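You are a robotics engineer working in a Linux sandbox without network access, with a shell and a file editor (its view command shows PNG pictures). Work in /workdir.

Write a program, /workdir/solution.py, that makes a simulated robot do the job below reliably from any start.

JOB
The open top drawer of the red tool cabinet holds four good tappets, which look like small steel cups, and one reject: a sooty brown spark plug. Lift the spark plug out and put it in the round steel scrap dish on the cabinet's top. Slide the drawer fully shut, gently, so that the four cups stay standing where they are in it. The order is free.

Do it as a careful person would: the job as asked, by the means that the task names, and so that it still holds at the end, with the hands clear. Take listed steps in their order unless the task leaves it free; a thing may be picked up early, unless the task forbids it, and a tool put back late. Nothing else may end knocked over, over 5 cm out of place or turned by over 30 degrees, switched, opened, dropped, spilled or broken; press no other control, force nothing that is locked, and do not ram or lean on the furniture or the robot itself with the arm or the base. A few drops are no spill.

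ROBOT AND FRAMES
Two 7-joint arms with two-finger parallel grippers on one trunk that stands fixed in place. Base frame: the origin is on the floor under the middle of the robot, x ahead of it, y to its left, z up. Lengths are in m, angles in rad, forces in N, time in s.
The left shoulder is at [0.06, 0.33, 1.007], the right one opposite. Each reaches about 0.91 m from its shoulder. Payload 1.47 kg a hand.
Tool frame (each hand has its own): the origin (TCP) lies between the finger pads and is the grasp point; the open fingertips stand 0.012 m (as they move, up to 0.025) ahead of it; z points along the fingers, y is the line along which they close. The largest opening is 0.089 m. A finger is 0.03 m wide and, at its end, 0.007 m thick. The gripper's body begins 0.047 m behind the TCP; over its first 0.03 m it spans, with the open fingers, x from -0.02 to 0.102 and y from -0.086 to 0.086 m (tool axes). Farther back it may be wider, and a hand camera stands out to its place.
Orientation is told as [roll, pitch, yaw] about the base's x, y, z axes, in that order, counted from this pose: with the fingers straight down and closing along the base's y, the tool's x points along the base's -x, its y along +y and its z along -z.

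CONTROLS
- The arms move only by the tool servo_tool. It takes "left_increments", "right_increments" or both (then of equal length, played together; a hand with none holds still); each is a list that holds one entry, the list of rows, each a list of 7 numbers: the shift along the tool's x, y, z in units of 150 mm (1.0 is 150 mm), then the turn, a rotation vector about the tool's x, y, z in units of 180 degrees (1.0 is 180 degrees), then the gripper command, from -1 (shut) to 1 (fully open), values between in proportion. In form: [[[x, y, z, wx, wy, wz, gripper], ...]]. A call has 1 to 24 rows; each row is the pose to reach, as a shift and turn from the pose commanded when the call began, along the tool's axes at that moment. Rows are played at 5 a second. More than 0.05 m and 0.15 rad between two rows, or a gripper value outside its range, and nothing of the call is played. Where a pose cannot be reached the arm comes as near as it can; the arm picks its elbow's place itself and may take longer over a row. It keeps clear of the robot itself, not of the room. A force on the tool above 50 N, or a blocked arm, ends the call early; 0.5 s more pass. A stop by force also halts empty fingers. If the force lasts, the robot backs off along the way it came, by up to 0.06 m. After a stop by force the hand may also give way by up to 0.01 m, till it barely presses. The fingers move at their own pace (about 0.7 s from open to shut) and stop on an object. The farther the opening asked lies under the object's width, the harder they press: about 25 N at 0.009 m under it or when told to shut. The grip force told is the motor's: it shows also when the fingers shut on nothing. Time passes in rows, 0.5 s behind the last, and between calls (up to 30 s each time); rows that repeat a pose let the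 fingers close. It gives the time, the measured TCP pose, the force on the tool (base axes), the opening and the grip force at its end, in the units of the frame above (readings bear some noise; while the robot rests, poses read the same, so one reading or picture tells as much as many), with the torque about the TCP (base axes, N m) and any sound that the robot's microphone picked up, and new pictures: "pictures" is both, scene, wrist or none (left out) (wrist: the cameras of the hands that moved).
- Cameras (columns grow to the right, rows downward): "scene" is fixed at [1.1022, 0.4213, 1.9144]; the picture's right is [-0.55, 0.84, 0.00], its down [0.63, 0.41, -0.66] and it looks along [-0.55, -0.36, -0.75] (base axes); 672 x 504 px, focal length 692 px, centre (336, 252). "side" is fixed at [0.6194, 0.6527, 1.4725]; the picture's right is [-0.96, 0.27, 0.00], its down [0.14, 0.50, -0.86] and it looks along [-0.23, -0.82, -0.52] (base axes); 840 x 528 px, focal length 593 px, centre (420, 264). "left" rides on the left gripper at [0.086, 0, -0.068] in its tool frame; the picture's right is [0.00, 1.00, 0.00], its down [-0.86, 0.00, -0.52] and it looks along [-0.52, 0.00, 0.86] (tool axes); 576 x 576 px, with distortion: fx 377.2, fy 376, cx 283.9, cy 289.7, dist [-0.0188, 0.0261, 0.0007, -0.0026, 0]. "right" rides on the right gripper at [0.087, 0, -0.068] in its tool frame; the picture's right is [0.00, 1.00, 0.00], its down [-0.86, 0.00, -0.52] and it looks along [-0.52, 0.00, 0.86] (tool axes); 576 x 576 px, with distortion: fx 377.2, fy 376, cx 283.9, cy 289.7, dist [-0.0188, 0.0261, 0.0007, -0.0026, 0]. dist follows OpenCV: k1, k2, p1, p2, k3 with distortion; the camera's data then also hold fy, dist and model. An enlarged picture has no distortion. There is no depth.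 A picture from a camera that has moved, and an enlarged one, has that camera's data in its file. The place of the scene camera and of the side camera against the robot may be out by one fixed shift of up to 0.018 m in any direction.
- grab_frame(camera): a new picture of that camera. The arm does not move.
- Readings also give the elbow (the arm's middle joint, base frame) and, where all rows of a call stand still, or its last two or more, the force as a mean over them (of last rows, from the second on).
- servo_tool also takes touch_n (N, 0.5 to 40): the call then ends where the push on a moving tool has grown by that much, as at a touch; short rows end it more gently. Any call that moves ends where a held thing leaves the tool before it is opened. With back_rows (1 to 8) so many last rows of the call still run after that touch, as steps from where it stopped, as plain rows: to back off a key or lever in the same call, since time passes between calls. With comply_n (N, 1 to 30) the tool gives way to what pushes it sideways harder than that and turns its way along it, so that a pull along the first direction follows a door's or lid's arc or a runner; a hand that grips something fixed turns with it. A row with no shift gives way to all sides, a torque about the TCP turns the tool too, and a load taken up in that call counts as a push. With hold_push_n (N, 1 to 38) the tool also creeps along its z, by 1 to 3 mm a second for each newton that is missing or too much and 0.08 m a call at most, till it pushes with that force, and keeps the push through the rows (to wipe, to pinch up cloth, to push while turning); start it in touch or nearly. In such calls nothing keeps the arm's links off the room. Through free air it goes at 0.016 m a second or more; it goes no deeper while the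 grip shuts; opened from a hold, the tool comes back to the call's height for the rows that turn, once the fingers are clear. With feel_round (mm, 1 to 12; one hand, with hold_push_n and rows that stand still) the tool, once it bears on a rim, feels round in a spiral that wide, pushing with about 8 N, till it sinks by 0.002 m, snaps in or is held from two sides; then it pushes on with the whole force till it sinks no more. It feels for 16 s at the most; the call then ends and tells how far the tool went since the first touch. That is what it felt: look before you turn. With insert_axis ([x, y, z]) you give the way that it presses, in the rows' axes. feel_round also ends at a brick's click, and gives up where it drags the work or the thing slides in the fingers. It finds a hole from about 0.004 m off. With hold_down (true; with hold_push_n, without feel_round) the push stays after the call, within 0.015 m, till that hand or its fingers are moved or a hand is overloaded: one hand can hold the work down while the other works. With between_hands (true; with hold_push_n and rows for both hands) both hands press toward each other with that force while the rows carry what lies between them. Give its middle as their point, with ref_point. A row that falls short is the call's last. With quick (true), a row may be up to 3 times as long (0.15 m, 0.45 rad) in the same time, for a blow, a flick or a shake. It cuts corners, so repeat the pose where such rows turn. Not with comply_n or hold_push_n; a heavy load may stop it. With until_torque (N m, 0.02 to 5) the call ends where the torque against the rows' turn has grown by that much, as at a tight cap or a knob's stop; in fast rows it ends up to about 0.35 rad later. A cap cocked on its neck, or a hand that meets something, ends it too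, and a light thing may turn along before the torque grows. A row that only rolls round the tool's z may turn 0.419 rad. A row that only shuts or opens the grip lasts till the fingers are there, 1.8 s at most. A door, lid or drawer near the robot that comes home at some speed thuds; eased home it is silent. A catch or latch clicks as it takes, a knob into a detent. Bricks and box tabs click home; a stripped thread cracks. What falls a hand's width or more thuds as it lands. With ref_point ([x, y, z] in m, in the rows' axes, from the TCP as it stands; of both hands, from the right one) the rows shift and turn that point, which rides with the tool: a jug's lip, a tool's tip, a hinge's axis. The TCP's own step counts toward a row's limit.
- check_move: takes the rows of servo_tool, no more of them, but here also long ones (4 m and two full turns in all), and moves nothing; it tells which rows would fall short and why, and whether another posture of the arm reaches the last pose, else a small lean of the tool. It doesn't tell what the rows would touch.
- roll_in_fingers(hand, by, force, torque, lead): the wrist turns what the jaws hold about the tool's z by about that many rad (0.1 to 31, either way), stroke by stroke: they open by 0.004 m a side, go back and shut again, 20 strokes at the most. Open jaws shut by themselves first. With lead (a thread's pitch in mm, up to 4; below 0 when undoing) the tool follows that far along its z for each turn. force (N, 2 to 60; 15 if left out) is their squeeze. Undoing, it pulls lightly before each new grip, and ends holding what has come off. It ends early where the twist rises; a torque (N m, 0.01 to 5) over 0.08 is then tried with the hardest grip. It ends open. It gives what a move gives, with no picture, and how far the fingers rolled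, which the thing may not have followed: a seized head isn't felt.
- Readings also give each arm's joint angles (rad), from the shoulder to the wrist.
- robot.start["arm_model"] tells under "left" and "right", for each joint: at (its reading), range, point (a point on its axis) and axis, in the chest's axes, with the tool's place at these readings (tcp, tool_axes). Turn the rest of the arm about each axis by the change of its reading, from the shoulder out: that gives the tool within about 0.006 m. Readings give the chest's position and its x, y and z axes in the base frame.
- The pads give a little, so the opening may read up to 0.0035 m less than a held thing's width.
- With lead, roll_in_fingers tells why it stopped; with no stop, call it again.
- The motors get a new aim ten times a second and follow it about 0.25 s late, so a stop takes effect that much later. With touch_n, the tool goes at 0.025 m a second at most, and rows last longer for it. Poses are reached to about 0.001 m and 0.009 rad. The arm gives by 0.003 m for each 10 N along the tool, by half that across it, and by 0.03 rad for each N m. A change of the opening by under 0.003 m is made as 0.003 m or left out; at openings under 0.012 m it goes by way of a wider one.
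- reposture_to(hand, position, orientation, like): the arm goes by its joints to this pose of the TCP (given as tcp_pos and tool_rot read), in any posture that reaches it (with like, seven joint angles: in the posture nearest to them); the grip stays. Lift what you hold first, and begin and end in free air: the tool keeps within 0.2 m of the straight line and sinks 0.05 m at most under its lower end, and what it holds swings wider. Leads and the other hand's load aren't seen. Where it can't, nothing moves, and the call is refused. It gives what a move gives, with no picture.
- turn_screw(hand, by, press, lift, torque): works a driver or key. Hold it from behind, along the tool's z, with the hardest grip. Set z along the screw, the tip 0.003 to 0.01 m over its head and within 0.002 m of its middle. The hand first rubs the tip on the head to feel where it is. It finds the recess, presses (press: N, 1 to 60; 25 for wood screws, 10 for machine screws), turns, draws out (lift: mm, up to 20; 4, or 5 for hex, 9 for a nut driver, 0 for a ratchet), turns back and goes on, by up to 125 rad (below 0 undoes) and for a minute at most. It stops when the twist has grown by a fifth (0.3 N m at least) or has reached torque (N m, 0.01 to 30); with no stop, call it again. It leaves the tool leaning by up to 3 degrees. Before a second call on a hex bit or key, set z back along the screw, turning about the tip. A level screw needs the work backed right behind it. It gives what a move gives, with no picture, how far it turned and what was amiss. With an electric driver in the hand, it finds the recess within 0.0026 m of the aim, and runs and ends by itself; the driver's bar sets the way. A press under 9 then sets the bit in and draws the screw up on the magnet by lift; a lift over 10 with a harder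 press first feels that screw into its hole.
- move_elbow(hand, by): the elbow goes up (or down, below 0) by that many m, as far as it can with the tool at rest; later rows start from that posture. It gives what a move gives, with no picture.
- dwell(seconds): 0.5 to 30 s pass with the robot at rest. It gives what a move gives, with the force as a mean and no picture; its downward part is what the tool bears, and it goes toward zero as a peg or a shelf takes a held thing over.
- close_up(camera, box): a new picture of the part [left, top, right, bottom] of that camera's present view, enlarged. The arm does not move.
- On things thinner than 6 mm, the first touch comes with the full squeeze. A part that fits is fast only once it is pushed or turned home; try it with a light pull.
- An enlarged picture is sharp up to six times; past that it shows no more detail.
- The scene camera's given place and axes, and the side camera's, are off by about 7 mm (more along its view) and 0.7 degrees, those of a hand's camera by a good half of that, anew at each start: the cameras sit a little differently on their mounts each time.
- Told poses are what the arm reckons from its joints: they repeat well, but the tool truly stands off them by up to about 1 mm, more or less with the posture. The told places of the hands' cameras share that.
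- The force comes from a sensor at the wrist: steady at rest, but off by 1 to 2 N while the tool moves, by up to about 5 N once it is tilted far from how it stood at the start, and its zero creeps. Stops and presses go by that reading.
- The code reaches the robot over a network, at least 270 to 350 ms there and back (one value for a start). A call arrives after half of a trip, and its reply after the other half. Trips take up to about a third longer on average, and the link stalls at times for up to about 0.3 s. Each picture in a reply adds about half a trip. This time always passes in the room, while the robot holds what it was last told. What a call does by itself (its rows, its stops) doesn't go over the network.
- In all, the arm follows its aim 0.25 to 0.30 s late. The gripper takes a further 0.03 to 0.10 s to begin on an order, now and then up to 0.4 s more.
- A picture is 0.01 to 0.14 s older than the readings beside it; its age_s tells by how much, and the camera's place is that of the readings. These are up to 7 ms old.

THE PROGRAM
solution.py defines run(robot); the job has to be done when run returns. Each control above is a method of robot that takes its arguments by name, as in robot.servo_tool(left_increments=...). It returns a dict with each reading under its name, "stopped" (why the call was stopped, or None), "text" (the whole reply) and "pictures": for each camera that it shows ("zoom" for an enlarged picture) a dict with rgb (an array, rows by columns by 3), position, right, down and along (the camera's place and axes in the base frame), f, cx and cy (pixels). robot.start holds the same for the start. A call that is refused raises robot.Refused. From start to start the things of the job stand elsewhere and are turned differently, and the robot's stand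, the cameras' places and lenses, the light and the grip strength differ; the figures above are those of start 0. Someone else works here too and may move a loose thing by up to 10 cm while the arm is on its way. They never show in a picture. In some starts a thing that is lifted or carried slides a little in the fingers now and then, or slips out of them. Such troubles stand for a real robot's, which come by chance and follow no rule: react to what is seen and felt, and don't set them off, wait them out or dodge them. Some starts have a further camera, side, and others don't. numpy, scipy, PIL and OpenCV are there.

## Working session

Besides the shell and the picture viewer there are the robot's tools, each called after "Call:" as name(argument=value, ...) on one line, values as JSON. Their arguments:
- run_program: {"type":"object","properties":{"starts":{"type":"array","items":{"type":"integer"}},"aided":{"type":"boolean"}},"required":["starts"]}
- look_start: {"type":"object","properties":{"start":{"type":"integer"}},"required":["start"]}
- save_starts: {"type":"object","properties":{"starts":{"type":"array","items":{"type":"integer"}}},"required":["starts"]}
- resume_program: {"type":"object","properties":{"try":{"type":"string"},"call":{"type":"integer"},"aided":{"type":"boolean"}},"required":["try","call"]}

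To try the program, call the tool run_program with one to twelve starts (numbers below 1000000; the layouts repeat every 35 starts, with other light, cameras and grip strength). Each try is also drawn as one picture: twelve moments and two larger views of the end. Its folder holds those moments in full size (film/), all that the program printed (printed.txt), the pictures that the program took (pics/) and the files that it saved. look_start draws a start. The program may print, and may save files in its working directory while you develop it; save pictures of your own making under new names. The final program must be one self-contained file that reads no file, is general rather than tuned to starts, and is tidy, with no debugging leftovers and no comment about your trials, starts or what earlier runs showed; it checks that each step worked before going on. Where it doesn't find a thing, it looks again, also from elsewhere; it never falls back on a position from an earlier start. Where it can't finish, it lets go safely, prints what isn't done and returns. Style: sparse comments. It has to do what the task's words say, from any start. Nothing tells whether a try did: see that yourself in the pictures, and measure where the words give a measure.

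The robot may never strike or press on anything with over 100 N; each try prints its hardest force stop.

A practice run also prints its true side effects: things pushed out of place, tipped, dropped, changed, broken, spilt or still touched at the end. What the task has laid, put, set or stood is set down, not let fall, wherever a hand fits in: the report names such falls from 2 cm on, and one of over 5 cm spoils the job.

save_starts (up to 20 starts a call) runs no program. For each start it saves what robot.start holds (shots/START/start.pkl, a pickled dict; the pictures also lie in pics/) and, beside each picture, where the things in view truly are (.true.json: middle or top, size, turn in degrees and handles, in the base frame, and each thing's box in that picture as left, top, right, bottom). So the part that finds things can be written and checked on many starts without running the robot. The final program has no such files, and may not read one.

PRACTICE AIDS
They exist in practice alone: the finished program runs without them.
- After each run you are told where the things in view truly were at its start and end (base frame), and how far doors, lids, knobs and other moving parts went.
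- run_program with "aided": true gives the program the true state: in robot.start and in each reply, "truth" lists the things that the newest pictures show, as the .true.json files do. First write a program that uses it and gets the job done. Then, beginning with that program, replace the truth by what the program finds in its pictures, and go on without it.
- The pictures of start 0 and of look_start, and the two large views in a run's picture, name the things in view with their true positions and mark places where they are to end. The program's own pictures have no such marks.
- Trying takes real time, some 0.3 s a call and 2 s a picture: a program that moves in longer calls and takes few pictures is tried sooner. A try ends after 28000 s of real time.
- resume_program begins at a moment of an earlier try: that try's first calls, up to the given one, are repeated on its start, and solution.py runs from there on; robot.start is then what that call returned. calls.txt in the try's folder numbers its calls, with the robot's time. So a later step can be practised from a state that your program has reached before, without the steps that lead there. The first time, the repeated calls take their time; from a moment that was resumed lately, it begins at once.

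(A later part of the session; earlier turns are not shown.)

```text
  cab 0.4395 0.5977 3.1470 open 0.0015 cups [[-0.116, -0.166], [-0.119, -0.085], [-0.119, -0.004], [-0.117, 0.196]] ERR u -0.0015 v 0.0023 yaw 0.0054 open 0.0015 mount [[-0.0007, 0.0017, 0.003], [0.0006, 0.0003, -0.003]]
   servo l n7 t109.8 p[0.3603, 0.5983, 1.2375] F[-0.6, 0.1, -0.3] w0.0888 g0 q7 2.35  
   servo l n5 t112.0 p[0.347, 0.4685, 1.2369] F[-0.3, 0.1, -0.4] w0.0888 g0 q7 2.19

start 8: the program ran to its end; ended at 140 s after 73 calls; force stops 0; side effects: none; picture: runs/007_start8/film.png
truly, at the start (base frame, m): sooty spark plug middle [0.587, 0.05, 0.848], turned -135.0 degrees; steel parts dish middle [0.822, -0.301, 0.981], turned -155.0 degrees; top tool cabinet drawer middle [0.633, 0.145, 0.863], slid to 0.22 (shut 0.0, open 0.375); bucket tappet middle [0.487, 0.008, 0.85], turned -135.0 degrees
truly, at the end (base frame, m): sooty spark plug middle [0.825, -0.295, 0.985], turned 10.0 degrees; steel parts dish middle [0.822, -0.301, 0.981], turned -155.0 degrees; top tool cabinet drawer middle [0.789, -0.011, 0.863], slid to -0.0 (shut 0.0, open 0.375)
truly, parts that move: top tool cabinet drawer slides from 0 (shut) to 375 (open) mm: 220 at the start, -0 to 220 on the way, -0 at the end; second tool cabinet drawer slides from 0 (shut) to 375 (open) mm: 0 at the start, 0 to 0 on the way, 0 at the end; third tool cabinet drawer slides from 0 (shut) to 375 (open) mm: 0 at the start, 0 to 0 on the way, 0 at the end; fourth tool cabinet drawer slides from 0 (shut) to 375 (open) mm: 0 at the start, 0 to 0 on the way, 0 at the end
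0.112, -0.166]] ERR u -0.0063 v 0.0041 yaw 0.0029 open 0.0004 mount [[-0.0037, 0.0017, -0.004], [-0.004, -0.0013, 0.017]]
   frame scene t None
   frame side t None
  dish True [ 0.8218 -0.2994  1.002 ] ERR [-0.0002  0.0016]
  plug dish [ 0.8238 -0.2959  0.9865] hd 93.2 sc 0.65 ERR [-0.0012 -0.0009  0.0015] true yaw 10.0
> slide
   servo r n7 t71.1 p[0.8128, -0.2925, 1.2376] F[-1.2, -0.5, 0.3] w0.0888 g0 q7 -1.69  
   servo r n18 t76.0 p[0.3475, -0.4685, 1.237] F[-0.2, -0.1, 0.0] w0.0888 g0 q7 -1.41  
   servo l n20 t81.4 p[0.4249, 0.3675, 1.2373] F[0.1, -0.3, 0.1] w0.0888 g0 q7 0.30  
   servo l n19 t86.6 p[0.4859, 0.2835, 1.236] F[0.1, 0.1, -0.3] w0.0888 g0 q7 2.41  
   servo l n7 t89.4 p[0.4857, 0.2843, 1.0559] F[0.0, -0.2, 0.2] w0.0888 g0 q7 2.35  
   frame left t None
  cab 0.6911 0.0800 2.3562 open 0.2169 cups [[0.099, -0.166], [0.098, -0.086], [0.098, -0.006], [0.125, 0.179], [0.098, 0.192]] ERR u 0.0058 v 0.0041 yaw 0.0000 open -0.0031 mount [[-0.0037, 0.0017, -0.004], [-0.004, -0.0013, 0.017]]
   servo l n4 t92.7 p[0.4857, 0.2844, 1.0559] F[-0.1, -0.2, 0.2] w0.0000 g20 q7 2.35  
   servo l n11 t98.9 p[0.48, 0.2906, 0.936] F[-0.3, 0.2, 0.0] w0.0000 g20 q7 2.29  
   servo l n17 t103.6 p[0.5022, 0.268, 0.9351] F[-3.9, 1.8, 1.9] w0.0000 g22 q7 2.35  
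   servo l n1 t104.7 p[0.5049, 0.266, 0.935] F[-2.7, 0.5, 0.1] w0.0000 g22 q7 2.35  
   servo l n18 t109.7 p[0.5685, 0.203, 0.9353] F[-3.8, 1.9, -0.9] w0.0000 g20 q7 2.51  
   servo l n18 t114.6 p[0.6321, 0.1398, 0.9371] F[-3.5, 2.2, 0.1] w0.0000 g22 q7 2.65  
   servo l n22 t120.2 p[0.6576, 0.1136, 0.9386] F[-0.5, 0.5, -0.3] w0.0000 g20 q7 2.69 stopped in row 21 (left hand): the force on the tool changed by as much as was asked; the commanded pose now lies on the row's line, as far along as the tool got ['heard: click']
   servo l n8 t123.0 p[0.6399, 0.1309, 0.9374] F[0.0, -0.1, 0.0] w0.0000 g20 q7 2.65  
   servo l n11 t129.3 p[0.6405, 0.1305, 1.0618] F[0.0, -0.3, -0.1] w0.0000 g20 q7 2.67  
   servo l n4 t131.7 p[0.6405, 0.1305, 1.0621] F[0.0, -0.2, 0.2] w0.0888 g0 q7 2.67  
   frame left t None
  cab 0.6935 0.0777 2.3594 open 0.0001 cups [[-0.121, -0.166], [-0.122, -0.086], [-0.122, -0.006], [-0.094, 0.179], [-0.121, 0.192]] ERR u 0.0025 v 0.0048 yaw 0.0032 open 0.0001 mount [[-0.0037, 0.0017, -0.004], [-0.004, -0.0013, 0.017]]
   servo l n7 t135.1 p[0.6402, 0.1298, 1.2371] F[-0.2, -0.2, -0.2] w0.0888 g0 q7 2.70  
   servo l n16 t139.6 p[0.3483, 0.4695, 1.2352] F[0.5, -0.3, -0.2] w0.0888 g0 q7 2.67

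start 9: the program ran to its end; ended at 135 s after 71 calls; force stops 0; side effects: none; picture: runs/007_start9/film.png
truly, at the start (base frame, m): sooty spark plug middle [0.657, 0.121, 0.848], turned -135.0 degrees; steel parts dish middle [0.86, -0.174, 0.981], turned 139.0 degrees; top tool cabinet drawer middle [0.704, 0.215, 0.863], slid to 0.22 (shut 0.0, open 0.375); bucket tappet middle [0.558, 0.079, 0.85], turned -135.0 degrees
truly, at the end (base frame, m): sooty spark plug middle [0.874, -0.168, 0.987], turned 173.0 degrees; steel parts dish middle [0.86, -0.174, 0.981], turned 139.0 degrees; top tool cabinet drawer middle [0.859, 0.06, 0.863], slid to -0.0 (shut 0.0, open 0.375)
truly, parts that move: top tool cabinet drawer slides from 0 (shut) to 375 (open) mm: 220 at the start, -0 to 220 on the way, -0 at the end; second tool cabinet drawer slides from 0 (shut) to 375 (open) mm: 0 at the start, 0 to 0 on the way, 0 at the end; third tool cabinet drawer slides from 0 (shut) to 375 (open) mm: 0 at the start, 0 to 0 on the way, 0 at the end; fourth tool cabinet drawer slides from 0 (shut) to 375 (open) mm: 0 at the start, 0 to 0 on the way, 0 at the end
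0.083], [0.109, 0.197], [0.048, 0.101], [0.108, 0.098]] ERR u -0.0103 v 0.0016 yaw -0.0132 open 0.0017 mount [[-0.0023, 0.002, -0.001], [0.0, 0.001, 0.0005]]
   frame scene t None
   frame side t None
  dish True [ 0.8608 -0.1745  1.002 ] ERR [ 0.0008 -0.0005]
  plug dish [ 0.8747 -0.1697  0.9865] hd 87.7 sc 0.56 ERR [ 0.0007 -0.0017 -0.0005] true yaw 173.0
> slide
   servo r n7 t67.8 p[0.8492, -0.1771, 1.238] F[0.2, 0.3, 0.3] w0.0884 g0 q7 -1.64  
   servo r n21 t73.3 p[0.348, -0.4689, 1.2362] F[0.0, 0.4, 0.2] w0.0884 g0 q7 -1.45  
   servo l n20 t78.6 p[0.4597, 0.4123, 1.2373] F[0.1, -0.4, 0.3] w0.0887 g0 q7 0.04  
   servo l n20 t84.0 p[0.5631, 0.357, 1.2362] F[-0.1, -0.3, -0.3] w0.0887 g0 q7 2.20  
   servo l n7 t86.7 p[0.5643, 0.3584, 1.0553] F[0.2, -0.2, 0.6] w0.0887 g0 q7 2.18  
   frame left t None
  cab 0.7697 0.1469 2.3466 open 0.2231 cups [[0.104, -0.164], [0.102, -0.083], [0.102, -0.003], [0.13, 0.185], [0.103, 0.197], [0.041, 0.101], [0.1, 0.098]] ERR u -0.0024 v 0.0017 yaw -0.0096 open 0.0031 mount [[-0.0023, 0.002, -0.001], [0.0, 0.001, 0.0005]]
   servo l n4 t89.7 p[0.5641, 0.3588, 1.0557] F[0.2, -0.1, 0.3] w0.0000 g20 q7 2.18  
   servo l n11 t95.9 p[0.5568, 0.364, 0.9362] F[0.2, -0.2, 0.3] w0.0000 g20 q7 2.10  
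   servo l n17 t100.5 p[0.5793, 0.341, 0.9351] F[-3.0, 1.8, 1.4] w0.0000 g20 q7 2.14  
   servo l n19 t105.6 p[0.6465, 0.2745, 0.9354] F[-2.5, 2.6, -0.3] w0.0000 g20 q7 2.23  
   servo l n19 t110.7 p[0.7119, 0.2072, 0.9358] F[-1.8, 3.2, -0.5] w0.0000 g20 q7 2.35  
   servo l n22 t115.3 p[0.7303, 0.1858, 0.9373] F[0.3, 0.3, 0.3] w0.0000 g20 q7 2.38 stopped in row 17 (left hand): the force on the tool changed by as much as was asked; the commanded pose now lies on the row's line, as far along as the tool got ['heard: click']
   servo l n9 t118.3 p[0.7126, 0.203, 0.9371] F[0.0, -0.2, 0.1] w0.0000 g20 q7 2.35  
   servo l n11 t124.6 p[0.7129, 0.2028, 1.0618] F[0.2, -0.3, 0.0] w0.0000 g20 q7 2.41  
   servo l n4 t126.9 p[0.7129, 0.2027, 1.0619] F[0.1, -0.3, 0.2] w0.0887 g0 q7 2.41  
   frame left t None
  cab 0.7692 0.1475 2.3497 open 0.0022 cups [[-0.118, -0.164], [-0.12, -0.083], [-0.12, -0.003], [-0.091, 0.185], [-0.118, 0.197], [-0.181, 0.101], [-0.121, 0.098]] ERR u -0.0018 v 0.0024 yaw -0.0065 open 0.0022 mount [[-0.0023, 0.002, -0.001], [0.0, 0.001, 0.0005]]
   servo l n7 t130.1 p[0.7136, 0.2033, 1.2374] F[0.1, -0.1, -0.1] w0.0887 g0 q7 2.44  
   servo l n17 t134.8 p[0.3477, 0.4687, 1.2379] F[0.1, -0.2, 0.7] w0.0887 g0 q7 2.61

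start 12: the program ran to its end; ended at 136 s after 75 calls; force stops 0; side effects: none; picture: runs/007_start12/film.png
truly, at the start (base frame, m): sooty spark plug middle [0.587, 0.05, 0.848], turned -135.0 degrees; steel parts dish middle [0.762, -0.064, 0.981], turned 136.0 degrees; top tool cabinet drawer middle [0.633, 0.145, 0.863], slid to 0.22 (shut 0.0, open 0.375)
truly, at the end (base frame, m): sooty spark plug middle [0.771, -0.057, 0.986], turned 28.0 degrees; steel parts dish middle [0.762, -0.064, 0.981], turned 136.0 degrees; top tool cabinet drawer middle [0.789, -0.011, 0.863], slid to -0.0 (shut 0.0, open 0.375)
truly, parts that move: top tool cabinet drawer slides from 0 (shut) to 375 (open) mm: 220 at the start, -0 to 220 on the way, -0 at the end; second tool cabinet drawer slides from 0 (shut) to 375 (open) mm: 0 at the start, 0 to 0 on the way, 0 at the end; third tool cabinet drawer slides from 0 (shut) to 375 (open) mm: 0 at the start, 0 to 0 on the way, 0 at the end
 0.192], [0.101, -0.085], [0.097, -0.169]] ERR u -0.0008 v 0.0049 yaw 0.0036 open -0.0002 mount [[0.0007, 0.002, -0.0015], [-0.0024, 0.0026, -0.001]]
   frame scene t None
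   frame side t None
  dish True [ 0.763  -0.0614  1.002 ] ERR [0.001  0.0026]
  plug dish [ 0.7719 -0.0564  0.9865] hd 109.7 sc 0.65 ERR [0.0009 0.0006 0.0005] true yaw 28.0
> slide
   servo r n7 t69.6 p[0.753, -0.0537, 1.2369] F[0.8, 0.5, -1.4] w0.0888 g0 q7 -1.57  
   servo r n21 t75.0 p[0.3477, -0.4692, 1.2367] F[0.3, 0.3, -0.3] w0.0888 g0 q7 -1.41  
   servo l n20 t80.3 p[0.4222, 0.3686, 1.2368] F[-0.2, -0.3, 0.1] w0.0888 g0 q7 0.33  
   servo l n19 t85.3 p[0.4813, 0.2865, 1.2366] F[0.0, 0.1, 0.3] w0.0888 g0 q7 2.40  
   servo l n7 t87.9 p[0.4819, 0.2876, 1.0564] F[-0.6, -0.2, 0.3] w0.0888 g0 q7 2.35  
   frame left t None
  cab 0.6993 0.0708 2.3558 open 0.2250 cups [[0.106, -0.165], [0.104, -0.086], [0.104, -0.006], [0.105, 0.196]] ERR u -0.0064 v 0.0049 yaw -0.0004 open 0.0050 mount [[0.0007, 0.002, -0.0015], [-0.0024, 0.0026, -0.001]]
   servo l n4 t91.0 p[0.482, 0.2876, 1.0567] F[-0.7, -0.2, 0.4] w0.0000 g16 q7 2.35  
   servo l n11 t97.1 p[0.4823, 0.2866, 0.9354] F[-0.2, -0.2, 0.3] w0.0000 g16 q7 2.31  
   servo l n17 t101.8 p[0.5058, 0.265, 0.9355] F[-4.3, 1.6, 1.7] w0.0000 g15 q7 2.35  
   servo l n20 t107.0 p[0.5767, 0.1949, 0.9352] F[-3.4, 2.6, 0.0] w0.0000 g17 q7 2.51  
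   servo l n19 t112.0 p[0.6402, 0.1299, 0.9356] F[-2.5, 2.6, -1.4] w0.0000 g17 q7 2.67  
   servo l n22 t116.2 p[0.6568, 0.1125, 0.9372] F[-1.1, 0.3, 0.1] w0.0000 g16 q7 2.69 stopped in row 15 (left hand): the force on the tool changed by as much as was asked; the commanded pose now lies on the row's line, as far along as the tool got ['heard: click']
   servo l n7 t118.8 p[0.6394, 0.1302, 0.9369] F[-0.1, 0.2, 0.1] w0.0000 g16 q7 2.65  
   servo l n11 t125.0 p[0.6386, 0.1299, 1.0616] F[-0.2, -0.2, -0.1] w0.0000 g16 q7 2.67  
   servo l n4 t127.5 p[0.6388, 0.1298, 1.0628] F[-0.3, -0.1, -0.1] w0.0888 g0 q7 2.67  
   frame left t None
  cab 0.6985 0.0716 2.3706 open 0.0034 cups [[-0.116, -0.163], [-0.117, -0.084], [-0.116, -0.004], [-0.112, 0.198]] ERR u -0.0054 v 0.0057 yaw 0.0144 open 0.0034 mount [[0.0007, 0.002, -0.0015], [-0.0024, 0.0026, -0.001]]
   servo l n7 t130.7 p[0.6382, 0.1299, 1.2361] F[-0.4, 0.2, 0.2] w0.0888 g0 q7 2.69  
   servo l n16 t135.0 p[0.3471, 0.4672, 1.2378] F[-0.2, 0.2, -0.1] w0.0888 g0 q7 2.69  
   servo l n1 t136.1 p[0.3478, 0.4691, 1.2373] F[-0.3, -0.3, -0.1] w0.0888 g0 q7 2.68

start 23: the program ran to its end; ended at 130 s after 72 calls; force stops 0; side effects: none; picture: runs/007_start23/film.png
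truly, at the start (base frame, m): sooty spark plug middle [0.622, 0.085, 0.848], turned -135.0 degrees; steel parts dish middle [0.775, 0.017, 0.981], turned 58.0 degrees; top tool cabinet drawer middle [0.669, 0.18, 0.863], slid to 0.22 (shut 0.0, open 0.375); bucket tappet middle [0.523, 0.043, 0.85], turned -135.0 degrees
truly, at the end (base frame, m): sooty spark plug middle [0.769, 0.021, 0.986], turned -30.0 degrees; steel parts dish middle [0.775, 0.017, 0.981], turned 58.0 degrees; top tool cabinet drawer middle [0.824, 0.025, 0.863], slid to -0.0 (shut 0.0, open 0.375)
truly, parts that move: top tool cabinet drawer slides from 0 (shut) to 375 (open) mm: 220 at the start, -0 to 220 on the way, -0 at the end; second tool cabinet drawer slides from 0 (shut) to 375 (open) mm: 0 at the start, 0 to 0 on the way, 0 at the end; third tool cabinet drawer slides from 0 (shut) to 375 (open) mm: 0 at the start, 0 to 0 on the way, 0 at the end; fourth tool cabinet drawer slides from 0 (shut) to 375 (open) mm: 0 at the start, 0 to 0 on the way, 0 at the end
-0.002, 0.0013, -0.0005], [-0.0013, -0.0017, 0.0015]]
   frame right t None
  cab 0.7322 0.1058 2.3600 open 0.2226 cups [[0.105, -0.005], [0.105, 0.192], [0.104, -0.086], [0.102, -0.169]] ERR u -0.0049 v 0.0078 yaw 0.0038 open 0.0026 mount [[-0.002, 0.0013, -0.0005], [-0.0013, -0.0017, 0.002]]
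   frame scene t None
   frame side t None
  dish True [0.7728 0.0161 1.002 ] ERR [-0.0022 -0.0009]
  plug dish [0.7673 0.0195 0.9865] hd 73.7 sc 0.64 ERR [-0.0017 -0.0015  0.0005] true yaw -30.0
> slide
   servo l n1 t75.6 p[0.7724, 0.0306, 1.0665] F[0.2, 0.1, -0.7] w0.0888 g0 q7 1.57  
   servo l n14 t79.8 p[0.5161, 0.3188, 1.0662] F[0.2, -0.4, -0.2] w0.0888 g0 q7 2.30  
   servo l n1 t81.3 p[0.5164, 0.3204, 1.0558] F[0.3, -0.3, -0.6] w0.0888 g0 q7 2.29  
   frame left t None
  cab 0.7314 0.1065 2.3586 open 0.2238 cups [[0.104, -0.166], [0.103, -0.087], [0.103, -0.007], [0.13, 0.181], [0.104, 0.195]] ERR u -0.0039 v 0.0078 yaw 0.0025 open 0.0038 mount [[-0.002, 0.0013, -0.0005], [-0.0013, -0.0017, 0.002]]
   servo l n4 t84.3 p[0.5164, 0.3202, 1.0561] F[0.4, -0.2, -0.5] w0.0000 g22 q7 2.30  
   servo l n11 t90.3 p[0.5155, 0.3218, 0.9349] F[0.2, 0.0, -0.4] w0.0000 g23 q7 2.24  
   servo l n17 t95.0 p[0.5374, 0.2986, 0.9356] F[-3.0, 2.1, -0.4] w0.0000 g23 q7 2.29  
   servo l n1 t96.0 p[0.5388, 0.2975, 0.9352] F[-3.5, 0.8, -0.5] w0.0000 g22 q7 2.28  
   servo l n19 t101.0 p[0.606, 0.2315, 0.9354] F[-3.2, 2.1, -0.5] w0.0000 g22 q7 2.40  
   servo l n19 t106.1 p[0.6726, 0.1646, 0.9358] F[-3.2, 2.3, -0.4] w0.0000 g21 q7 2.53  
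   servo l n21 t110.6 p[0.6914, 0.1468, 0.938] F[-1.1, 0.6, -0.1] w0.0000 g23 q7 2.56 stopped in row 16 (left hand): the force on the tool changed by as much as was asked; the commanded pose now lies on the row's line, as far along as the tool got ['heard: click']
   servo l n9 t113.7 p[0.6739, 0.1641, 0.9378] F[0.2, 0.1, -0.6] w0.0000 g23 q7 2.54  
   servo l n11 t119.9 p[0.6736, 0.1642, 1.0619] F[0.2, -0.1, -0.5] w0.0000 g22 q7 2.57  
   servo l n4 t122.1 p[0.6736, 0.1641, 1.062] F[0.0, -0.2, -0.5] w0.0888 g0 q7 2.57  
   frame left t None
  cab 0.7309 0.1070 2.3613 open 0.0032 cups [[-0.118, -0.166], [-0.118, -0.087], [-0.118, -0.007], [-0.091, 0.181], [-0.117, 0.195]] ERR u -0.0032 v 0.0071 yaw 0.0051 open 0.0032 mount [[-0.002, 0.0013, -0.0005], [-0.0013, -0.0017, 0.002]]
   servo l n7 t125.3 p[0.6735, 0.1651, 1.2369] F[0.1, -0.2, -0.3] w0.0888 g0 q7 2.59  
   servo l n16 t129.8 p[0.3481, 0.4688, 1.2359] F[0.4, 0.0, -0.7] w0.0888 g0 q7 2.69

start 32: the program ran to its end; ended at 123 s after 68 calls; force stops 0; side effects: none; picture: runs/007_start32/film.png
truly, at the start (base frame, m): sooty spark plug middle [0.657, 0.021, 0.848], turned -45.0 degrees; steel parts dish middle [0.814, 0.09, 0.981], turned -112.0 degrees; top tool cabinet drawer middle [0.562, 0.068, 0.863], slid to 0.22 (shut 0.0, open 0.375); bucket tappet middle [0.445, 0.176, 0.85], turned -45.0 degrees; safety goggles middle [0.663, 0.395, 0.997], turned -35.0 degrees; bucket tappet middle [0.501, 0.12, 0.85], turned -45.0 degrees
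truly, at the end (base frame, m): sooty spark plug middle [0.832, 0.082, 0.984], turned 164.0 degrees; steel parts dish middle [0.814, 0.09, 0.981], turned -112.0 degrees; top tool cabinet drawer middle [0.718, 0.223, 0.863], slid to -0.0 (shut 0.0, open 0.375); safety goggles middle [0.663, 0.395, 0.997], turned -35.0 degrees
truly, parts that move: top tool cabinet drawer slides from 0 (shut) to 375 (open) mm: 220 at the start, -0 to 220 on the way, -0 at the end; second tool cabinet drawer slides from 0 (shut) to 375 (open) mm: 0 at the start, 0 to 0 on the way, 0 at the end; fourth tool cabinet drawer slides from 0 (shut) to 375 (open) mm: 0 at the start, 0 to 0 on the way, 0 at the end
me right t None
  cab 0.6417 0.1418 3.9189 open 0.2229 cups [[0.021, 0.155], [0.114, -0.081], [0.115, -0.003], [0.114, 0.198], [0.113, -0.165]] ERR u -0.0157 v 0.0033 yaw -0.0081 open 0.0029 mount [[-0.001, 0.0006, -0.003], [-0.0007, -0.0007, 0.007]]
   frame scene t None
   frame side t None
  dish True [0.816  0.0902 1.002 ] ERR [0.002  0.0002]
  plug dish [0.8332 0.0833 0.9865] hd -105.5 sc 0.60 ERR [0.0012 0.0013 0.0025] true yaw 164.0
> slide
   servo l n1 t67.4 p[0.8064, 0.0903, 1.0701] F[-0.1, -0.1, -0.4] w0.0887 g0 q7 -1.65  
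   servo l n15 t71.8 p[0.4249, -0.0727, 1.0699] F[-0.4, 0.0, -0.6] w0.0887 g0 q7 -1.46  
   servo l n1 t73.3 p[0.4247, -0.0708, 1.0558] F[0.3, 0.0, 0.0] w0.0887 g0 q7 -1.46  
   frame left t None
  cab 0.6333 0.1335 3.9238 open 0.2236 cups [[0.104, -0.162], [0.102, -0.082], [0.102, -0.001], [0.13, 0.186], [0.103, 0.2], [0.01, 0.155]] ERR u -0.0038 v 0.0034 yaw -0.0032 open 0.0036 mount [[-0.001, 0.0006, -0.003], [-0.0007, -0.0007, 0.007]]
   servo l n4 t76.2 p[0.4251, -0.0712, 1.0559] F[0.2, -0.3, -0.1] w0.0000 g17 q7 -1.46  
   servo l n11 t82.4 p[0.4168, -0.0812, 0.9357] F[0.0, -0.1, -0.1] w0.0000 g17 q7 -1.40  
   servo l n17 t87.1 p[0.4384, -0.0593, 0.9351] F[-2.4, -2.9, -0.4] w0.0000 g18 q7 -1.47  
   servo l n1 t88.2 p[0.4407, -0.0573, 0.9354] F[-2.8, -2.9, -1.9] w0.0000 g17 q7 -1.46  
   servo l n19 t93.4 p[0.5082, 0.0095, 0.9363] F[-2.5, -2.2, -0.3] w0.0000 g15 q7 -1.64  
   servo l n19 t98.6 p[0.5743, 0.0757, 0.9364] F[-3.5, -1.5, 0.3] w0.0000 g15 q7 -1.85  
   servo l n21 t103.4 p[0.5926, 0.0929, 0.936] F[-0.6, -0.8, -0.6] w0.0000 g17 q7 -1.91 stopped in row 18 (left hand): the force on the tool changed by as much as was asked; the commanded pose now lies on the row's line, as far along as the tool got ['heard: click']
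   servo l n6 t105.9 p[0.5747, 0.0753, 0.936] F[0.2, -0.2, -0.1] w0.0000 g17 q7 -1.85  
   servo l n11 t112.2 p[0.575, 0.0752, 1.0625] F[0.1, -0.2, 0.0] w0.0000 g17 q7 -1.88  
   servo l n4 t114.5 p[0.5749, 0.0753, 1.0628] F[0.0, -0.2, -0.1] w0.0887 g0 q7 -1.87  
   frame left t None
  cab 0.6326 0.1328 3.9282 open 0.0026 cups [[-0.117, -0.162], [-0.119, -0.081], [-0.118, -0.0], [-0.09, 0.186], [-0.117, 0.2], [-0.21, 0.156]] ERR u -0.0029 v 0.0041 yaw 0.0012 open 0.0026 mount [[-0.001, 0.0006, -0.003], [-0.0007, -0.0007, 0.007]]
   servo l n7 t117.8 p[0.5758, 0.0759, 1.2365] F[0.1, -0.1, -0.4] w0.0887 g0 q7 -1.94  
   servo l n17 t122.7 p[0.3469, 0.4686, 1.2366] F[0.1, 0.0, -0.1] w0.0887 g0 q7 -1.56

start 34: the program ran to its end; ended at 143 s after 75 calls; force stops 0; side effects: none; picture: runs/007_start34/film.png
truly, at the start (base frame, m): sooty spark plug middle [0.587, 0.05, 0.848], turned -135.0 degrees; steel parts dish middle [0.845, -0.245, 0.981], turned -87.0 degrees; top tool cabinet drawer middle [0.633, 0.145, 0.863], slid to 0.22 (shut 0.0, open 0.375); bucket tappet middle [0.487, 0.008, 0.85], turned -135.0 degrees
truly, at the end (base frame, m): sooty spark plug middle [0.84, -0.24, 0.991], turned 173.0 degrees; steel parts dish middle [0.845, -0.245, 0.981], turned -87.0 degrees; top tool cabinet drawer middle [0.789, -0.011, 0.863], slid to -0.0 (shut 0.0, open 0.375)
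truly, parts that move: top tool cabinet drawer slides from 0 (shut) to 375 (open) mm: 220 at the start, -0 to 220 on the way, -0 at the end; second tool cabinet drawer slides from 0 (shut) to 375 (open) mm: 0 at the start, 0 to 0 on the way, 0 at the end
2208 cups [[0.106, -0.003], [0.108, -0.084], [0.108, 0.196], [0.106, -0.165]] ERR u -0.0075 v 0.0027 yaw -0.0092 open 0.0008 mount [[-0.0044, -0.001, 0.005], [0.0013, -0.0007, 0.0035]]
   frame scene t None
   frame side t None
  dish True [ 0.8464 -0.2431  1.002 ] ERR [0.0014 0.0019]
  plug dish [ 0.842  -0.2451  0.9865] hd 95.5 sc 0.61 ERR [ 0.002  -0.0051 -0.0045] true yaw 173.0
> slide
   servo r n7 t74.6 p[0.8303, -0.2311, 1.2374] F[1.3, -0.1, 1.3] w0.0888 g0 q7 -1.60  
   servo r n20 t80.0 p[0.3479, -0.4692, 1.2351] F[-0.1, 0.0, 0.0] w0.0888 g0 q7 -1.44  
   servo l n20 t85.4 p[0.4244, 0.3707, 1.2366] F[0.3, -0.1, -0.1] w0.0888 g0 q7 0.28  
   servo l n20 t90.8 p[0.4898, 0.2868, 1.2374] F[0.1, 0.2, -0.1] w0.0888 g0 q7 2.40  
   servo l n7 t93.6 p[0.4905, 0.287, 1.0548] F[0.3, 0.3, 0.1] w0.0888 g0 q7 2.37  
   frame left t None
  cab 0.7011 0.0719 2.3598 open 0.2264 cups [[0.104, -0.166], [0.104, -0.085], [0.133, -0.08], [0.104, -0.005], [0.131, 0.182], [0.104, 0.197]] ERR u -0.0070 v 0.0028 yaw 0.0036 open 0.0064 mount [[-0.0047, -0.0013, 0.0055], [0.0013, -0.0007, 0.0035]]
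   servo l n4 t96.7 p[0.4906, 0.2871, 1.0551] F[0.4, 0.4, 0.2] w0.0000 g19 q7 2.37  
   servo l n10 t102.8 p[0.4833, 0.2897, 0.9363] F[0.3, 0.0, 0.1] w0.0000 g19 q7 2.31  
   servo l n18 t107.8 p[0.5063, 0.2663, 0.9362] F[-3.4, 2.3, 1.0] w0.0000 g20 q7 2.37  
   servo l n20 t113.3 p[0.5772, 0.1959, 0.936] F[-2.5, 2.9, 1.0] w0.0000 g20 q7 2.47  
   servo l n19 t118.3 p[0.6421, 0.1309, 0.9356] F[-2.8, 2.3, 0.9] w0.0000 g20 q7 2.61  
   servo l n22 t122.8 p[0.6592, 0.1146, 0.9353] F[-0.4, 0.5, 0.3] w0.0000 g20 q7 2.62 stopped in row 16 (left hand): the force on the tool changed by as much as was asked; the commanded pose now lies on the row's line, as far along as the tool got ['heard: click']
   servo l n6 t125.3 p[0.642, 0.1316, 0.9355] F[0.4, 0.1, 0.1] w0.0000 g19 q7 2.60  
   servo l n11 t131.9 p[0.6421, 0.132, 1.0623] F[0.4, 0.1, 0.0] w0.0000 g19 q7 2.62  
   servo l n4 t134.2 p[0.642, 0.1319, 1.0624] F[0.2, 0.0, 0.1] w0.0888 g0 q7 2.62  
   frame left t None
  cab 0.6975 0.0755 2.3624 open 0.0012 cups [[-0.121, -0.166], [-0.121, -0.085], [-0.092, -0.08], [-0.121, -0.005], [-0.094, 0.182], [-0.121, 0.197]] ERR u -0.0019 v 0.0035 yaw 0.0062 open 0.0012 mount [[-0.0047, -0.0013, 0.0055], [0.0013, -0.0007, 0.0035]]
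   servo l n7 t137.8 p[0.6424, 0.1316, 1.236] F[0.7, 0.2, 0.2] w0.0888 g0 q7 2.65  
   servo l n16 t142.6 p[0.3474, 0.4689, 1.237] F[0.4, 0.1, 0.1] w0.0888 g0 q7 2.72

start 21: the program ran to its end; ended at 131 s after 74 calls; force stops 0; side effects: none; picture: runs/007_start21/film.png
truly, at the start (base frame, m): sooty spark plug middle [0.587, 0.05, 0.848], turned -135.0 degrees; steel parts dish middle [0.797, -0.288, 0.981], turned -178.0 degrees; top tool cabinet drawer middle [0.633, 0.145, 0.863], slid to 0.22 (shut 0.0, open 0.375)
truly, at the end (base frame, m): sooty spark plug middle [0.796, -0.282, 0.986], turned -176.0 degrees; steel parts dish middle [0.797, -0.288, 0.981], turned -178.0 degrees; top tool cabinet drawer middle [0.789, -0.011, 0.863], slid to -0.0 (shut 0.0, open 0.375)
truly, parts that move: top tool cabinet drawer slides from 0 (shut) to 375 (open) mm: 220 at the start, -0 to 220 on the way, -0 at the end; second tool cabinet drawer slides from 0 (shut) to 375 (open) mm: 0 at the start, 0 to 0 on the way, 0 at the end; third tool cabinet drawer slides from 0 (shut) to 375 (open) mm: 0 at the start, 0 to 0 on the way, 0 at the end; fourth tool cabinet drawer slides from 0 (shut) to 375 (open) mm: 0 at the start, 0 to 0 on the way, 0 at the end
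ups [[0.104, -0.012], [0.106, 0.185], [0.102, -0.092], [0.097, -0.174]] ERR u -0.0018 v 0.0106 yaw 0.0223 open 0.0023 mount [[0.0017, -0.0023, 0.007], [0.0013, -0.0034, -0.01]]
   frame scene t None
   frame side t None
  dish True [ 0.7956 -0.2849  1.002 ] ERR [-0.0014  0.0031]
  plug dish [ 0.7951 -0.2821  0.9865] hd 92.8 sc 0.63 ERR [-0.0009 -0.0001  0.0005] true yaw -176.0
> slide
   servo r n7 t66.7 p[0.7898, -0.2778, 1.2363] F[-0.4, 0.1, -1.2] w0.0887 g0 q7 -1.58  
   servo r n18 t71.4 p[0.3475, -0.4686, 1.2382] F[0.5, -0.2, 0.4] w0.0887 g0 q7 -1.46  
   servo l n21 t76.8 p[0.4171, 0.3636, 1.2363] F[0.1, 0.0, 0.1] w0.0887 g0 q7 0.28  
   servo l n20 t82.0 p[0.4735, 0.2793, 1.2377] F[0.1, 0.2, 0.1] w0.0887 g0 q7 2.42  
   servo l n7 t84.5 p[0.4727, 0.2797, 1.0555] F[0.3, 0.0, -0.2] w0.0887 g0 q7 2.35  
   frame left t None
  cab 0.6933 0.0688 2.3625 open 0.2240 cups [[0.103, -0.172], [0.13, -0.16], [0.103, -0.092], [0.103, -0.012], [0.128, 0.176], [0.103, 0.189]] ERR u -0.0035 v 0.0105 yaw 0.0063 open 0.0040 mount [[0.0017, -0.0023, 0.007], [0.0013, -0.0034, -0.01]]
   servo l n4 t87.4 p[0.4728, 0.2799, 1.0558] F[0.1, -0.1, -0.4] w0.0000 g23 q7 2.35  
   servo l n11 t93.4 p[0.4757, 0.2832, 0.9348] F[0.0, 0.0, -0.2] w0.0000 g23 q7 2.30  
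   servo l n18 t98.2 p[0.4989, 0.2595, 0.936] F[-2.8, 2.6, 0.0] w0.0000 g22 q7 2.37  
   servo l n19 t103.2 p[0.5662, 0.193, 0.9357] F[-3.1, 1.9, -1.2] w0.0000 g22 q7 2.56  
   servo l n19 t108.2 p[0.6332, 0.1258, 0.9358] F[-3.3, 2.0, -0.6] w0.0000 g23 q7 2.74  
   servo l n21 t112.6 p[0.6525, 0.1083, 0.9367] F[-1.2, 0.8, 0.4] w0.0000 g22 q7 2.77 stopped in row 17 (left hand): the force on the tool changed by as much as was asked; the commanded pose now lies on the row's line, as far along as the tool got ['heard: click']
   servo l n6 t115.0 p[0.6359, 0.1258, 0.9361] F[0.1, 0.1, -0.3] w0.0000 g23 q7 2.73  
   servo l n11 t121.1 p[0.6347, 0.1257, 1.0617] F[0.1, -0.2, -0.7] w0.0000 g22 q7 2.73  
   servo l n4 t123.4 p[0.6345, 0.1257, 1.0617] F[-0.1, -0.1, -0.5] w0.0887 g0 q7 2.73  
   frame left t None
  cab 0.6919 0.0703 2.3648 open 0.0021 cups [[-0.12, -0.172], [-0.093, -0.16], [-0.12, -0.092], [-0.12, -0.012], [-0.094, 0.176], [-0.119, 0.189]] ERR u -0.0016 v 0.0112 yaw 0.0086 open 0.0021 mount [[0.0017, -0.0023, 0.007], [0.0013, -0.0034, -0.01]]
   servo l n7 t126.5 p[0.6348, 0.126, 1.2364] F[0.1, 0.1, -0.4] w0.0887 g0 q7 2.75  
   servo l n16 t131.1 p[0.3476, 0.4696, 1.2376] F[0.1, -0.1, -0.2] w0.0887 g0 q7 2.63

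start 10: the program ran to its end; ended at 129 s after 74 calls; force stops 0; side effects: none; picture: runs/007_start10/film.png
truly, at the start (base frame, m): sooty spark plug middle [0.45, -0.38, 0.848], turned 180.0 degrees; steel parts dish middle [0.386, -0.71, 0.981], turned -41.0 degrees; top tool cabinet drawer middle [0.55, -0.346, 0.863], slid to 0.22 (shut 0.0, open 0.375); bucket tappet middle [0.35, -0.339, 0.85], turned 180.0 degrees; rusty nut middle [0.368, -0.697, 0.978], turned 39.0 degrees; rusty washer middle [0.4, -0.693, 0.975], turned -1.0 degrees
truly, at the end (base frame, m): sooty spark plug middle [0.391, -0.714, 0.984], turned 119.0 degrees; steel parts dish middle [0.386, -0.71, 0.981], turned -41.0 degrees; top tool cabinet drawer middle [0.55, -0.566, 0.863], slid to -0.0 (shut 0.0, open 0.375); rusty nut middle [0.368, -0.697, 0.978], turned 39.0 degrees; rusty washer middle [0.4, -0.693, 0.975], turned -1.0 degrees; rusty washer middle [0.373, -0.728, 0.975], turned 79.0 degrees; rusty nut middle [0.403, -0.728, 0.978], turned -43.0 degrees; bucket tappet middle [0.35, -0.56, 0.85], turned 180.0 degrees; bucket tappet middle [0.55, -0.56, 0.85], turned 180.0 degrees
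truly, parts that move: top tool cabinet drawer slides from 0 (shut) to 375 (open) mm: 220 at the start, -0 to 220 on the way, -0 at the end; second tool cabinet drawer slides from 0 (shut) to 375 (open) mm: 0 at the start, 0 to 0 on the way, 0 at the end; third tool cabinet drawer slides from 0 (shut) to 375 (open) mm: 0 at the start, 0 to 0 on the way, 0 at the end; fourth tool cabinet drawer slides from 0 (shut) to 375 (open) mm: 0 at the start, 0 to 0 on the way, 0 at the end
 cab 0.5455 -0.4504 1.5728 open 0.2215 cups [[0.112, -0.005], [0.111, -0.087], [0.11, 0.194], [0.11, -0.171]] ERR u -0.0124 v 0.0045 yaw 0.0021 open 0.0015 mount [[0.0007, -0.0017, 0.0035], [-0.0004, -0.003, -0.0005]]
   frame scene t None
   frame side t None
  dish True [ 0.3871 -0.7127  1.002 ] ERR [ 0.0011 -0.0027]
  plug dish [ 0.3916 -0.717   0.9865] hd 37.6 sc 0.54 ERR [ 0.0006 -0.003   0.0025] true yaw 119.0
> slide
   servo r n21 t80.6 p[0.5431, -0.1461, 1.0626] F[-0.3, -0.3, -0.1] w0.0888 g0 q7 -1.08  
   servo r n1 t81.6 p[0.545, -0.1485, 1.0612] F[-0.1, -0.2, -0.4] w0.0888 g0 q7 -1.08  
   servo r n1 t83.0 p[0.5451, -0.1471, 1.0557] F[0.0, -1.0, -0.7] w0.0888 g0 q7 -1.08  
   frame right t None
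  cab 0.5455 -0.4477 1.5751 open 0.2273 cups [[0.108, -0.17], [0.105, -0.089], [0.105, -0.008], [0.134, -0.007], [0.133, 0.179], [0.106, 0.194]] ERR u -0.0097 v 0.0045 yaw 0.0043 open 0.0073 mount [[0.0007, -0.0017, 0.0035], [-0.0004, -0.003, -0.0005]]
   servo r n4 t85.9 p[0.5452, -0.1471, 1.0561] F[-0.1, -0.6, -1.0] w0.0000 g23 q7 -1.08  
   servo r n11 t92.0 p[0.5441, -0.1392, 0.935] F[-0.2, -0.2, -0.4] w0.0000 g23 q7 -0.99  
   servo r n17 t96.6 p[0.5444, -0.1713, 0.9369] F[1.5, 3.4, -1.0] w0.0000 g22 q7 -1.05  
   servo r n1 t97.7 p[0.5444, -0.172, 0.9366] F[-0.3, 3.7, 0.7] w0.0000 g22 q7 -1.05  
   servo r n20 t102.9 p[0.5444, -0.2727, 0.9365] F[1.1, 3.0, 0.3] w0.0000 g22 q7 -1.26  
   servo r n19 t107.8 p[0.5451, -0.3638, 0.9354] F[0.0, 3.4, -0.5] w0.0000 g22 q7 -1.45  
   servo r n22 t112.2 p[0.5453, -0.3858, 0.9352] F[-0.3, 0.1, 0.2] w0.0000 g23 q7 -1.50 stopped in row 16 (right hand): the force on the tool changed by as much as was asked; the commanded pose now lies on the row's line, as far along as the tool got ['heard: click']
   servo r n6 t114.6 p[0.5454, -0.3618, 0.9348] F[0.0, 0.0, -0.6] w0.0000 g23 q7 -1.44  
   servo r n11 t121.0 p[0.545, -0.3609, 1.0617] F[-0.2, -0.5, -0.7] w0.0000 g22 q7 -1.51  
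   servo r n4 t123.2 p[0.545, -0.3609, 1.0618] F[-0.1, -0.6, -0.7] w0.0888 g0 q7 -1.51  
   frame right t None
  cab 0.5455 -0.4415 1.5750 open 0.0012 cups [[-0.117, -0.17], [-0.12, -0.089], [-0.12, -0.008], [-0.091, -0.007], [-0.092, 0.179], [-0.119, 0.194]] ERR u -0.0035 v 0.0045 yaw 0.0042 open 0.0012 mount [[0.0007, -0.0017, 0.0035], [-0.0004, -0.003, -0.0005]]
   servo r n7 t126.3 p[0.5444, -0.3598, 1.2367] F[-0.2, -0.6, -0.4] w0.0888 g0 q7 -1.57  
   servo r n9 t129.2 p[0.3482, -0.4697, 1.2375] F[-0.3, -0.1, -0.7] w0.0888 g0 q7 -1.49

start 3: the program ran to its end; ended at 139 s after 74 calls; force stops 0; side effects: none; picture: runs/007_start3/film.png
truly, at the start (base frame, m): sooty spark plug middle [0.622, 0.085, 0.848], turned -135.0 degrees; steel parts dish middle [0.725, -0.16, 0.981], turned 152.0 degrees; top tool cabinet drawer middle [0.669, 0.18, 0.863], slid to 0.22 (shut 0.0, open 0.375)
truly, at the end (base frame, m): sooty spark plug middle [0.722, -0.157, 0.985], turned -166.0 degrees; steel parts dish middle [0.725, -0.16, 0.981], turned 152.0 degrees; top tool cabinet drawer middle [0.824, 0.025, 0.863], slid to -0.0 (shut 0.0, open 0.375)
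truly, parts that move: top tool cabinet drawer slides from 0 (shut) to 375 (open) mm: 220 at the start, -0 to 220 on the way, -0 at the end; second tool cabinet drawer slides from 0 (shut) to 375 (open) mm: 0 at the start, 0 to 0 on the way, 0 at the end; fourth tool cabinet drawer slides from 0 (shut) to 375 (open) mm: 0 at the start, 0 to 0 on the way, 0 at the end
0.7342 0.1112 2.3634 open 0.2186 cups [[0.102, -0.162], [0.103, -0.083], [0.103, -0.003], [0.105, 0.197]] ERR u -0.0025 v 0.0026 yaw 0.0072 open -0.0014 mount [[-0.0003, 0.0053, -0.0035], [0.0026, -0.0044, 0.013]]
   frame scene t None
   frame side t None
  dish True [ 0.7269 -0.1583  1.002 ] ERR [0.0019 0.0017]
  plug dish [ 0.7233 -0.1579  0.9865] hd 103.9 sc 0.50 ERR [ 0.0013 -0.0009  0.0015] true yaw -166.0
> slide
   servo r n7 t72.4 p[0.7199, -0.1475, 1.2375] F[0.1, 0.8, 0.0] w0.0888 g0 q7 -1.57  
   servo r n18 t77.3 p[0.3476, -0.4692, 1.2355] F[-0.1, 0.3, -0.1] w0.0888 g0 q7 -1.44  
   servo l n20 t82.5 p[0.4386, 0.3911, 1.2371] F[0.1, -0.1, 0.3] w0.0888 g0 q7 0.16  
   servo l n20 t87.8 p[0.5198, 0.3214, 1.2368] F[0.1, 0.3, 0.2] w0.0888 g0 q7 2.33  
   servo l n7 t90.6 p[0.5202, 0.3221, 1.056] F[-0.3, 0.4, 0.4] w0.0888 g0 q7 2.33  
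   frame left t None
  cab 0.7319 0.1134 2.3663 open 0.2196 cups [[0.059, -0.257], [0.102, -0.161], [0.099, -0.084], [0.099, -0.004], [0.1, 0.197]] ERR u 0.0007 v 0.0026 yaw 0.0101 open -0.0004 mount [[-0.0003, 0.0056, -0.0035], [0.0026, -0.0044, 0.013]]
   servo l n4 t93.7 p[0.5203, 0.3224, 1.0559] F[0.0, -0.1, 0.2] w0.0000 g22 q7 2.33  
   servo l n11 t99.9 p[0.5177, 0.3241, 0.9351] F[0.1, 0.0, 0.1] w0.0000 g22 q7 2.25  
   servo l n17 t104.6 p[0.54, 0.3007, 0.9363] F[-4.0, 2.1, 1.2] w0.0000 g22 q7 2.28  
   servo l n19 t109.7 p[0.6076, 0.2343, 0.9362] F[-3.5, 1.6, 0.2] w0.0000 g23 q7 2.37  
   servo l n18 t114.6 p[0.6725, 0.1716, 0.9356] F[-4.5, 1.4, 0.3] w0.0000 g22 q7 2.48  
   servo l n21 t119.7 p[0.6952, 0.1512, 0.9368] F[-0.3, 1.0, 0.2] w0.0000 g23 q7 2.51 stopped in row 19 (left hand): the force on the tool changed by as much as was asked; the commanded pose now lies on the row's line, as far along as the tool got ['heard: click']
   servo l n8 t122.5 p[0.6779, 0.1686, 0.9369] F[0.1, 0.0, 0.2] w0.0000 g22 q7 2.48  
   servo l n11 t128.9 p[0.6778, 0.1687, 1.0621] F[0.2, 0.1, 0.0] w0.0000 g22 q7 2.52  
   servo l n4 t131.3 p[0.6777, 0.1686, 1.0621] F[0.2, 0.2, 0.1] w0.0888 g0 q7 2.52  
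   frame left t None
  cab 0.7320 0.1133 2.3683 open -0.0001 cups [[-0.162, -0.257], [-0.118, -0.161], [-0.121, -0.084], [-0.121, -0.004], [-0.12, 0.197]] ERR u 0.0004 v 0.0019 yaw 0.0121 open -0.0001 mount [[-0.0003, 0.0056, -0.0035], [0.0026, -0.0044, 0.013]]
   servo l n7 t134.7 p[0.678, 0.1689, 1.2366] F[-0.3, 0.1, 0.3] w0.0888 g0 q7 2.55  
   servo l n16 t139.2 p[0.3476, 0.4689, 1.2359] F[0.2, -0.3, 0.4] w0.0888 g0 q7 2.69
```

```bash
cd /workdir; grep -c "trying again\|CHECK\|Traceback" runs/007_*/printed.txt | tr '\n' ' '; echo; grep -h "plug drawer" runs/007_*/printed.txt | cut -c1-130 | head -40; grep -h " g[12][0-9] " runs/007_*/printed.txt | grep -v "w0.0000" | awk '{print $(NF-3)}' | sort | uniq -c
```

```text
runs/007_start1/printed.txt:0 runs/007_start10/printed.txt:0 runs/007_start12/printed.txt:0 runs/007_start2/printed.txt:0 runs/007_start21/printed.txt:0 runs/007_start23/printed.txt:0 runs/007_start3/printed.txt:0 runs/007_start32/printed.txt:0 runs/007_start34/printed.txt:0 runs/007_start6/printed.txt:0 runs/007_start8/printed.txt:0 runs/007_start9/printed.txt:0 
  plug drawer [0.5513 0.0829 0.8475] hd 134.7 sc 0.75 ERR [ 0.0003 -0.0021 -0.0005] true yaw -135.0
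  plug drawer [0.5509 0.0865 0.8475] hd 138.0 sc 0.71 ERR [-0.0001  0.0015 -0.0005] true yaw -135.0
  plug drawer [0.5526 0.0839 0.8475] hd 135.0 sc 0.73 ERR [ 0.0016 -0.0011 -0.0005] true yaw -135.0
  plug drawer [ 0.4537 -0.3809  0.8475] hd 88.6 sc 0.79 ERR [ 0.0037 -0.0009 -0.0005] true yaw 180.0
  plug drawer [ 0.4519 -0.3822  0.8475] hd 90.2 sc 0.88 ERR [ 0.0019 -0.0022 -0.0005] true yaw 180.0
  plug drawer [ 0.4522 -0.3832  0.8475] hd 91.7 sc 0.76 ERR [ 0.0022 -0.0032 -0.0005] true yaw 180.0
  plug drawer [0.5835 0.049  0.8475] hd 133.5 sc 0.76 ERR [-0.0035 -0.001  -0.0005] true yaw -135.0
  plug drawer [0.586  0.051  0.8475] hd 135.1 sc 0.87 ERR [-0.001   0.001  -0.0005] true yaw -135.0
  plug drawer [0.5882 0.0489 0.8475] hd 135.1 sc 0.79 ERR [ 0.0012 -0.0011 -0.0005] true yaw -135.0
  plug drawer [ 0.4498 -0.3753  0.8475] hd 90.2 sc 0.76 ERR [-0.0002  0.0037 -0.0005] true yaw -180.0
  plug drawer [ 0.4489 -0.3805  0.8475] hd 90.1 sc 0.87 ERR [-0.0011 -0.0015 -0.0005] true yaw -180.0
  plug drawer [ 0.4483 -0.3825  0.8475] hd 91.6 sc 0.74 ERR [-0.0017 -0.0035 -0.0005] true yaw -180.0
  plug drawer [0.5907 0.0477 0.8475] hd 135.1 sc 0.79 ERR [ 0.0037 -0.0023 -0.0005] true yaw -135.0
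  plug drawer [0.5862 0.0495 0.8475] hd 134.3 sc 0.81 ERR [-0.0008 -0.0005 -0.0005] true yaw -135.0
  plug drawer [0.5871 0.049  0.8475] hd 135.8 sc 0.74 ERR [ 0.0001 -0.001  -0.0005] true yaw -135.0
  plug drawer [0.6245 0.0879 0.8475] hd 136.0 sc 0.74 ERR [ 0.0025  0.0029 -0.0005] true yaw -135.0
  plug drawer [0.6211 0.0835 0.8475] hd 136.3 sc 0.87 ERR [-0.0009 -0.0015 -0.0005] true yaw -135.0
  plug drawer [0.623  0.0826 0.8475] hd 134.8 sc 0.77 ERR [ 0.001  -0.0024 -0.0005] true yaw -135.0
  plug drawer [0.618  0.0975 0.8475] hd 136.7 sc 0.80 ERR [-0.004   0.0125 -0.0005] true yaw -135.0
  plug drawer [0.6226 0.0854 0.8475] hd 135.2 sc 0.82 ERR [ 0.0006  0.0004 -0.0005] true yaw -135.0
  plug drawer [0.6252 0.0838 0.8475] hd 133.7 sc 0.76 ERR [ 0.0032 -0.0012 -0.0005] true yaw -135.0
  plug drawer [0.6594 0.0261 0.8475] hd -135.1 sc 0.74 ERR [ 0.0024  0.0051 -0.0005] true yaw -45.0
  plug drawer [0.659  0.0211 0.8475] hd -135.3 sc 0.88 ERR [ 0.002   0.0001 -0.0005] true yaw -45.0
  plug drawer [0.6609 0.0235 0.8475] hd -133.8 sc 0.73 ERR [ 0.0039  0.0025 -0.0005] true yaw -45.0
  plug drawer [0.5909 0.0483 0.8475] hd 134.6 sc 0.80 ERR [ 0.0039 -0.0017 -0.0005] true yaw -135.0
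  plug drawer [0.5863 0.0507 0.8475] hd 136.0 sc 0.87 ERR [-0.0007  0.0007 -0.0005] true yaw -135.0
  plug drawer [0.5882 0.0484 0.8475] hd 134.5 sc 0.78 ERR [ 0.0012 -0.0016 -0.0005] true yaw -135.0
  plug drawer [0.3786 0.5014 0.8475] hd 179.8 sc 0.81 ERR [-0.0014  0.0014 -0.0005] true yaw -90.0
  plug drawer [0.3797 0.5005 0.8475] hd -178.5 sc 0.87 ERR [-0.0003  0.0005 -0.0005] true yaw -90.0
  plug drawer [0.3817 0.5002 0.8475] hd 180.0 sc 0.77 ERR [ 0.0017  0.0002 -0.0005] true yaw -90.0
  plug drawer [0.5859 0.0509 0.8475] hd 133.5 sc 0.77 ERR [-0.0011  0.0009 -0.0005] true yaw -135.0
  plug drawer [0.5861 0.0489 0.8475] hd 136.4 sc 0.87 ERR [-0.0009 -0.0011 -0.0005] true yaw -135.0
  plug drawer [0.5882 0.0468 0.8475] hd 136.4 sc 0.71 ERR [ 0.0012 -0.0032 -0.0005] true yaw -135.0
  plug drawer [0.6596 0.1223 0.8475] hd 134.3 sc 0.70 ERR [ 0.0026  0.0013 -0.0005] true yaw -135.0
  plug drawer [0.6583 0.1215 0.8475] hd 135.6 sc 0.87 ERR [ 0.0013  0.0005 -0.0005] true yaw -135.0
  plug drawer [0.6596 0.1187 0.8475] hd 135.6 sc 0.69 ERR [ 0.0026 -0.0023 -0.0005] true yaw -135.0
      2 w0.0209
      1 w0.0232
     18 w0.0235
      7 w0.0236
      5 w0.0237
      4 w0.0239
     19 w0.0240
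```

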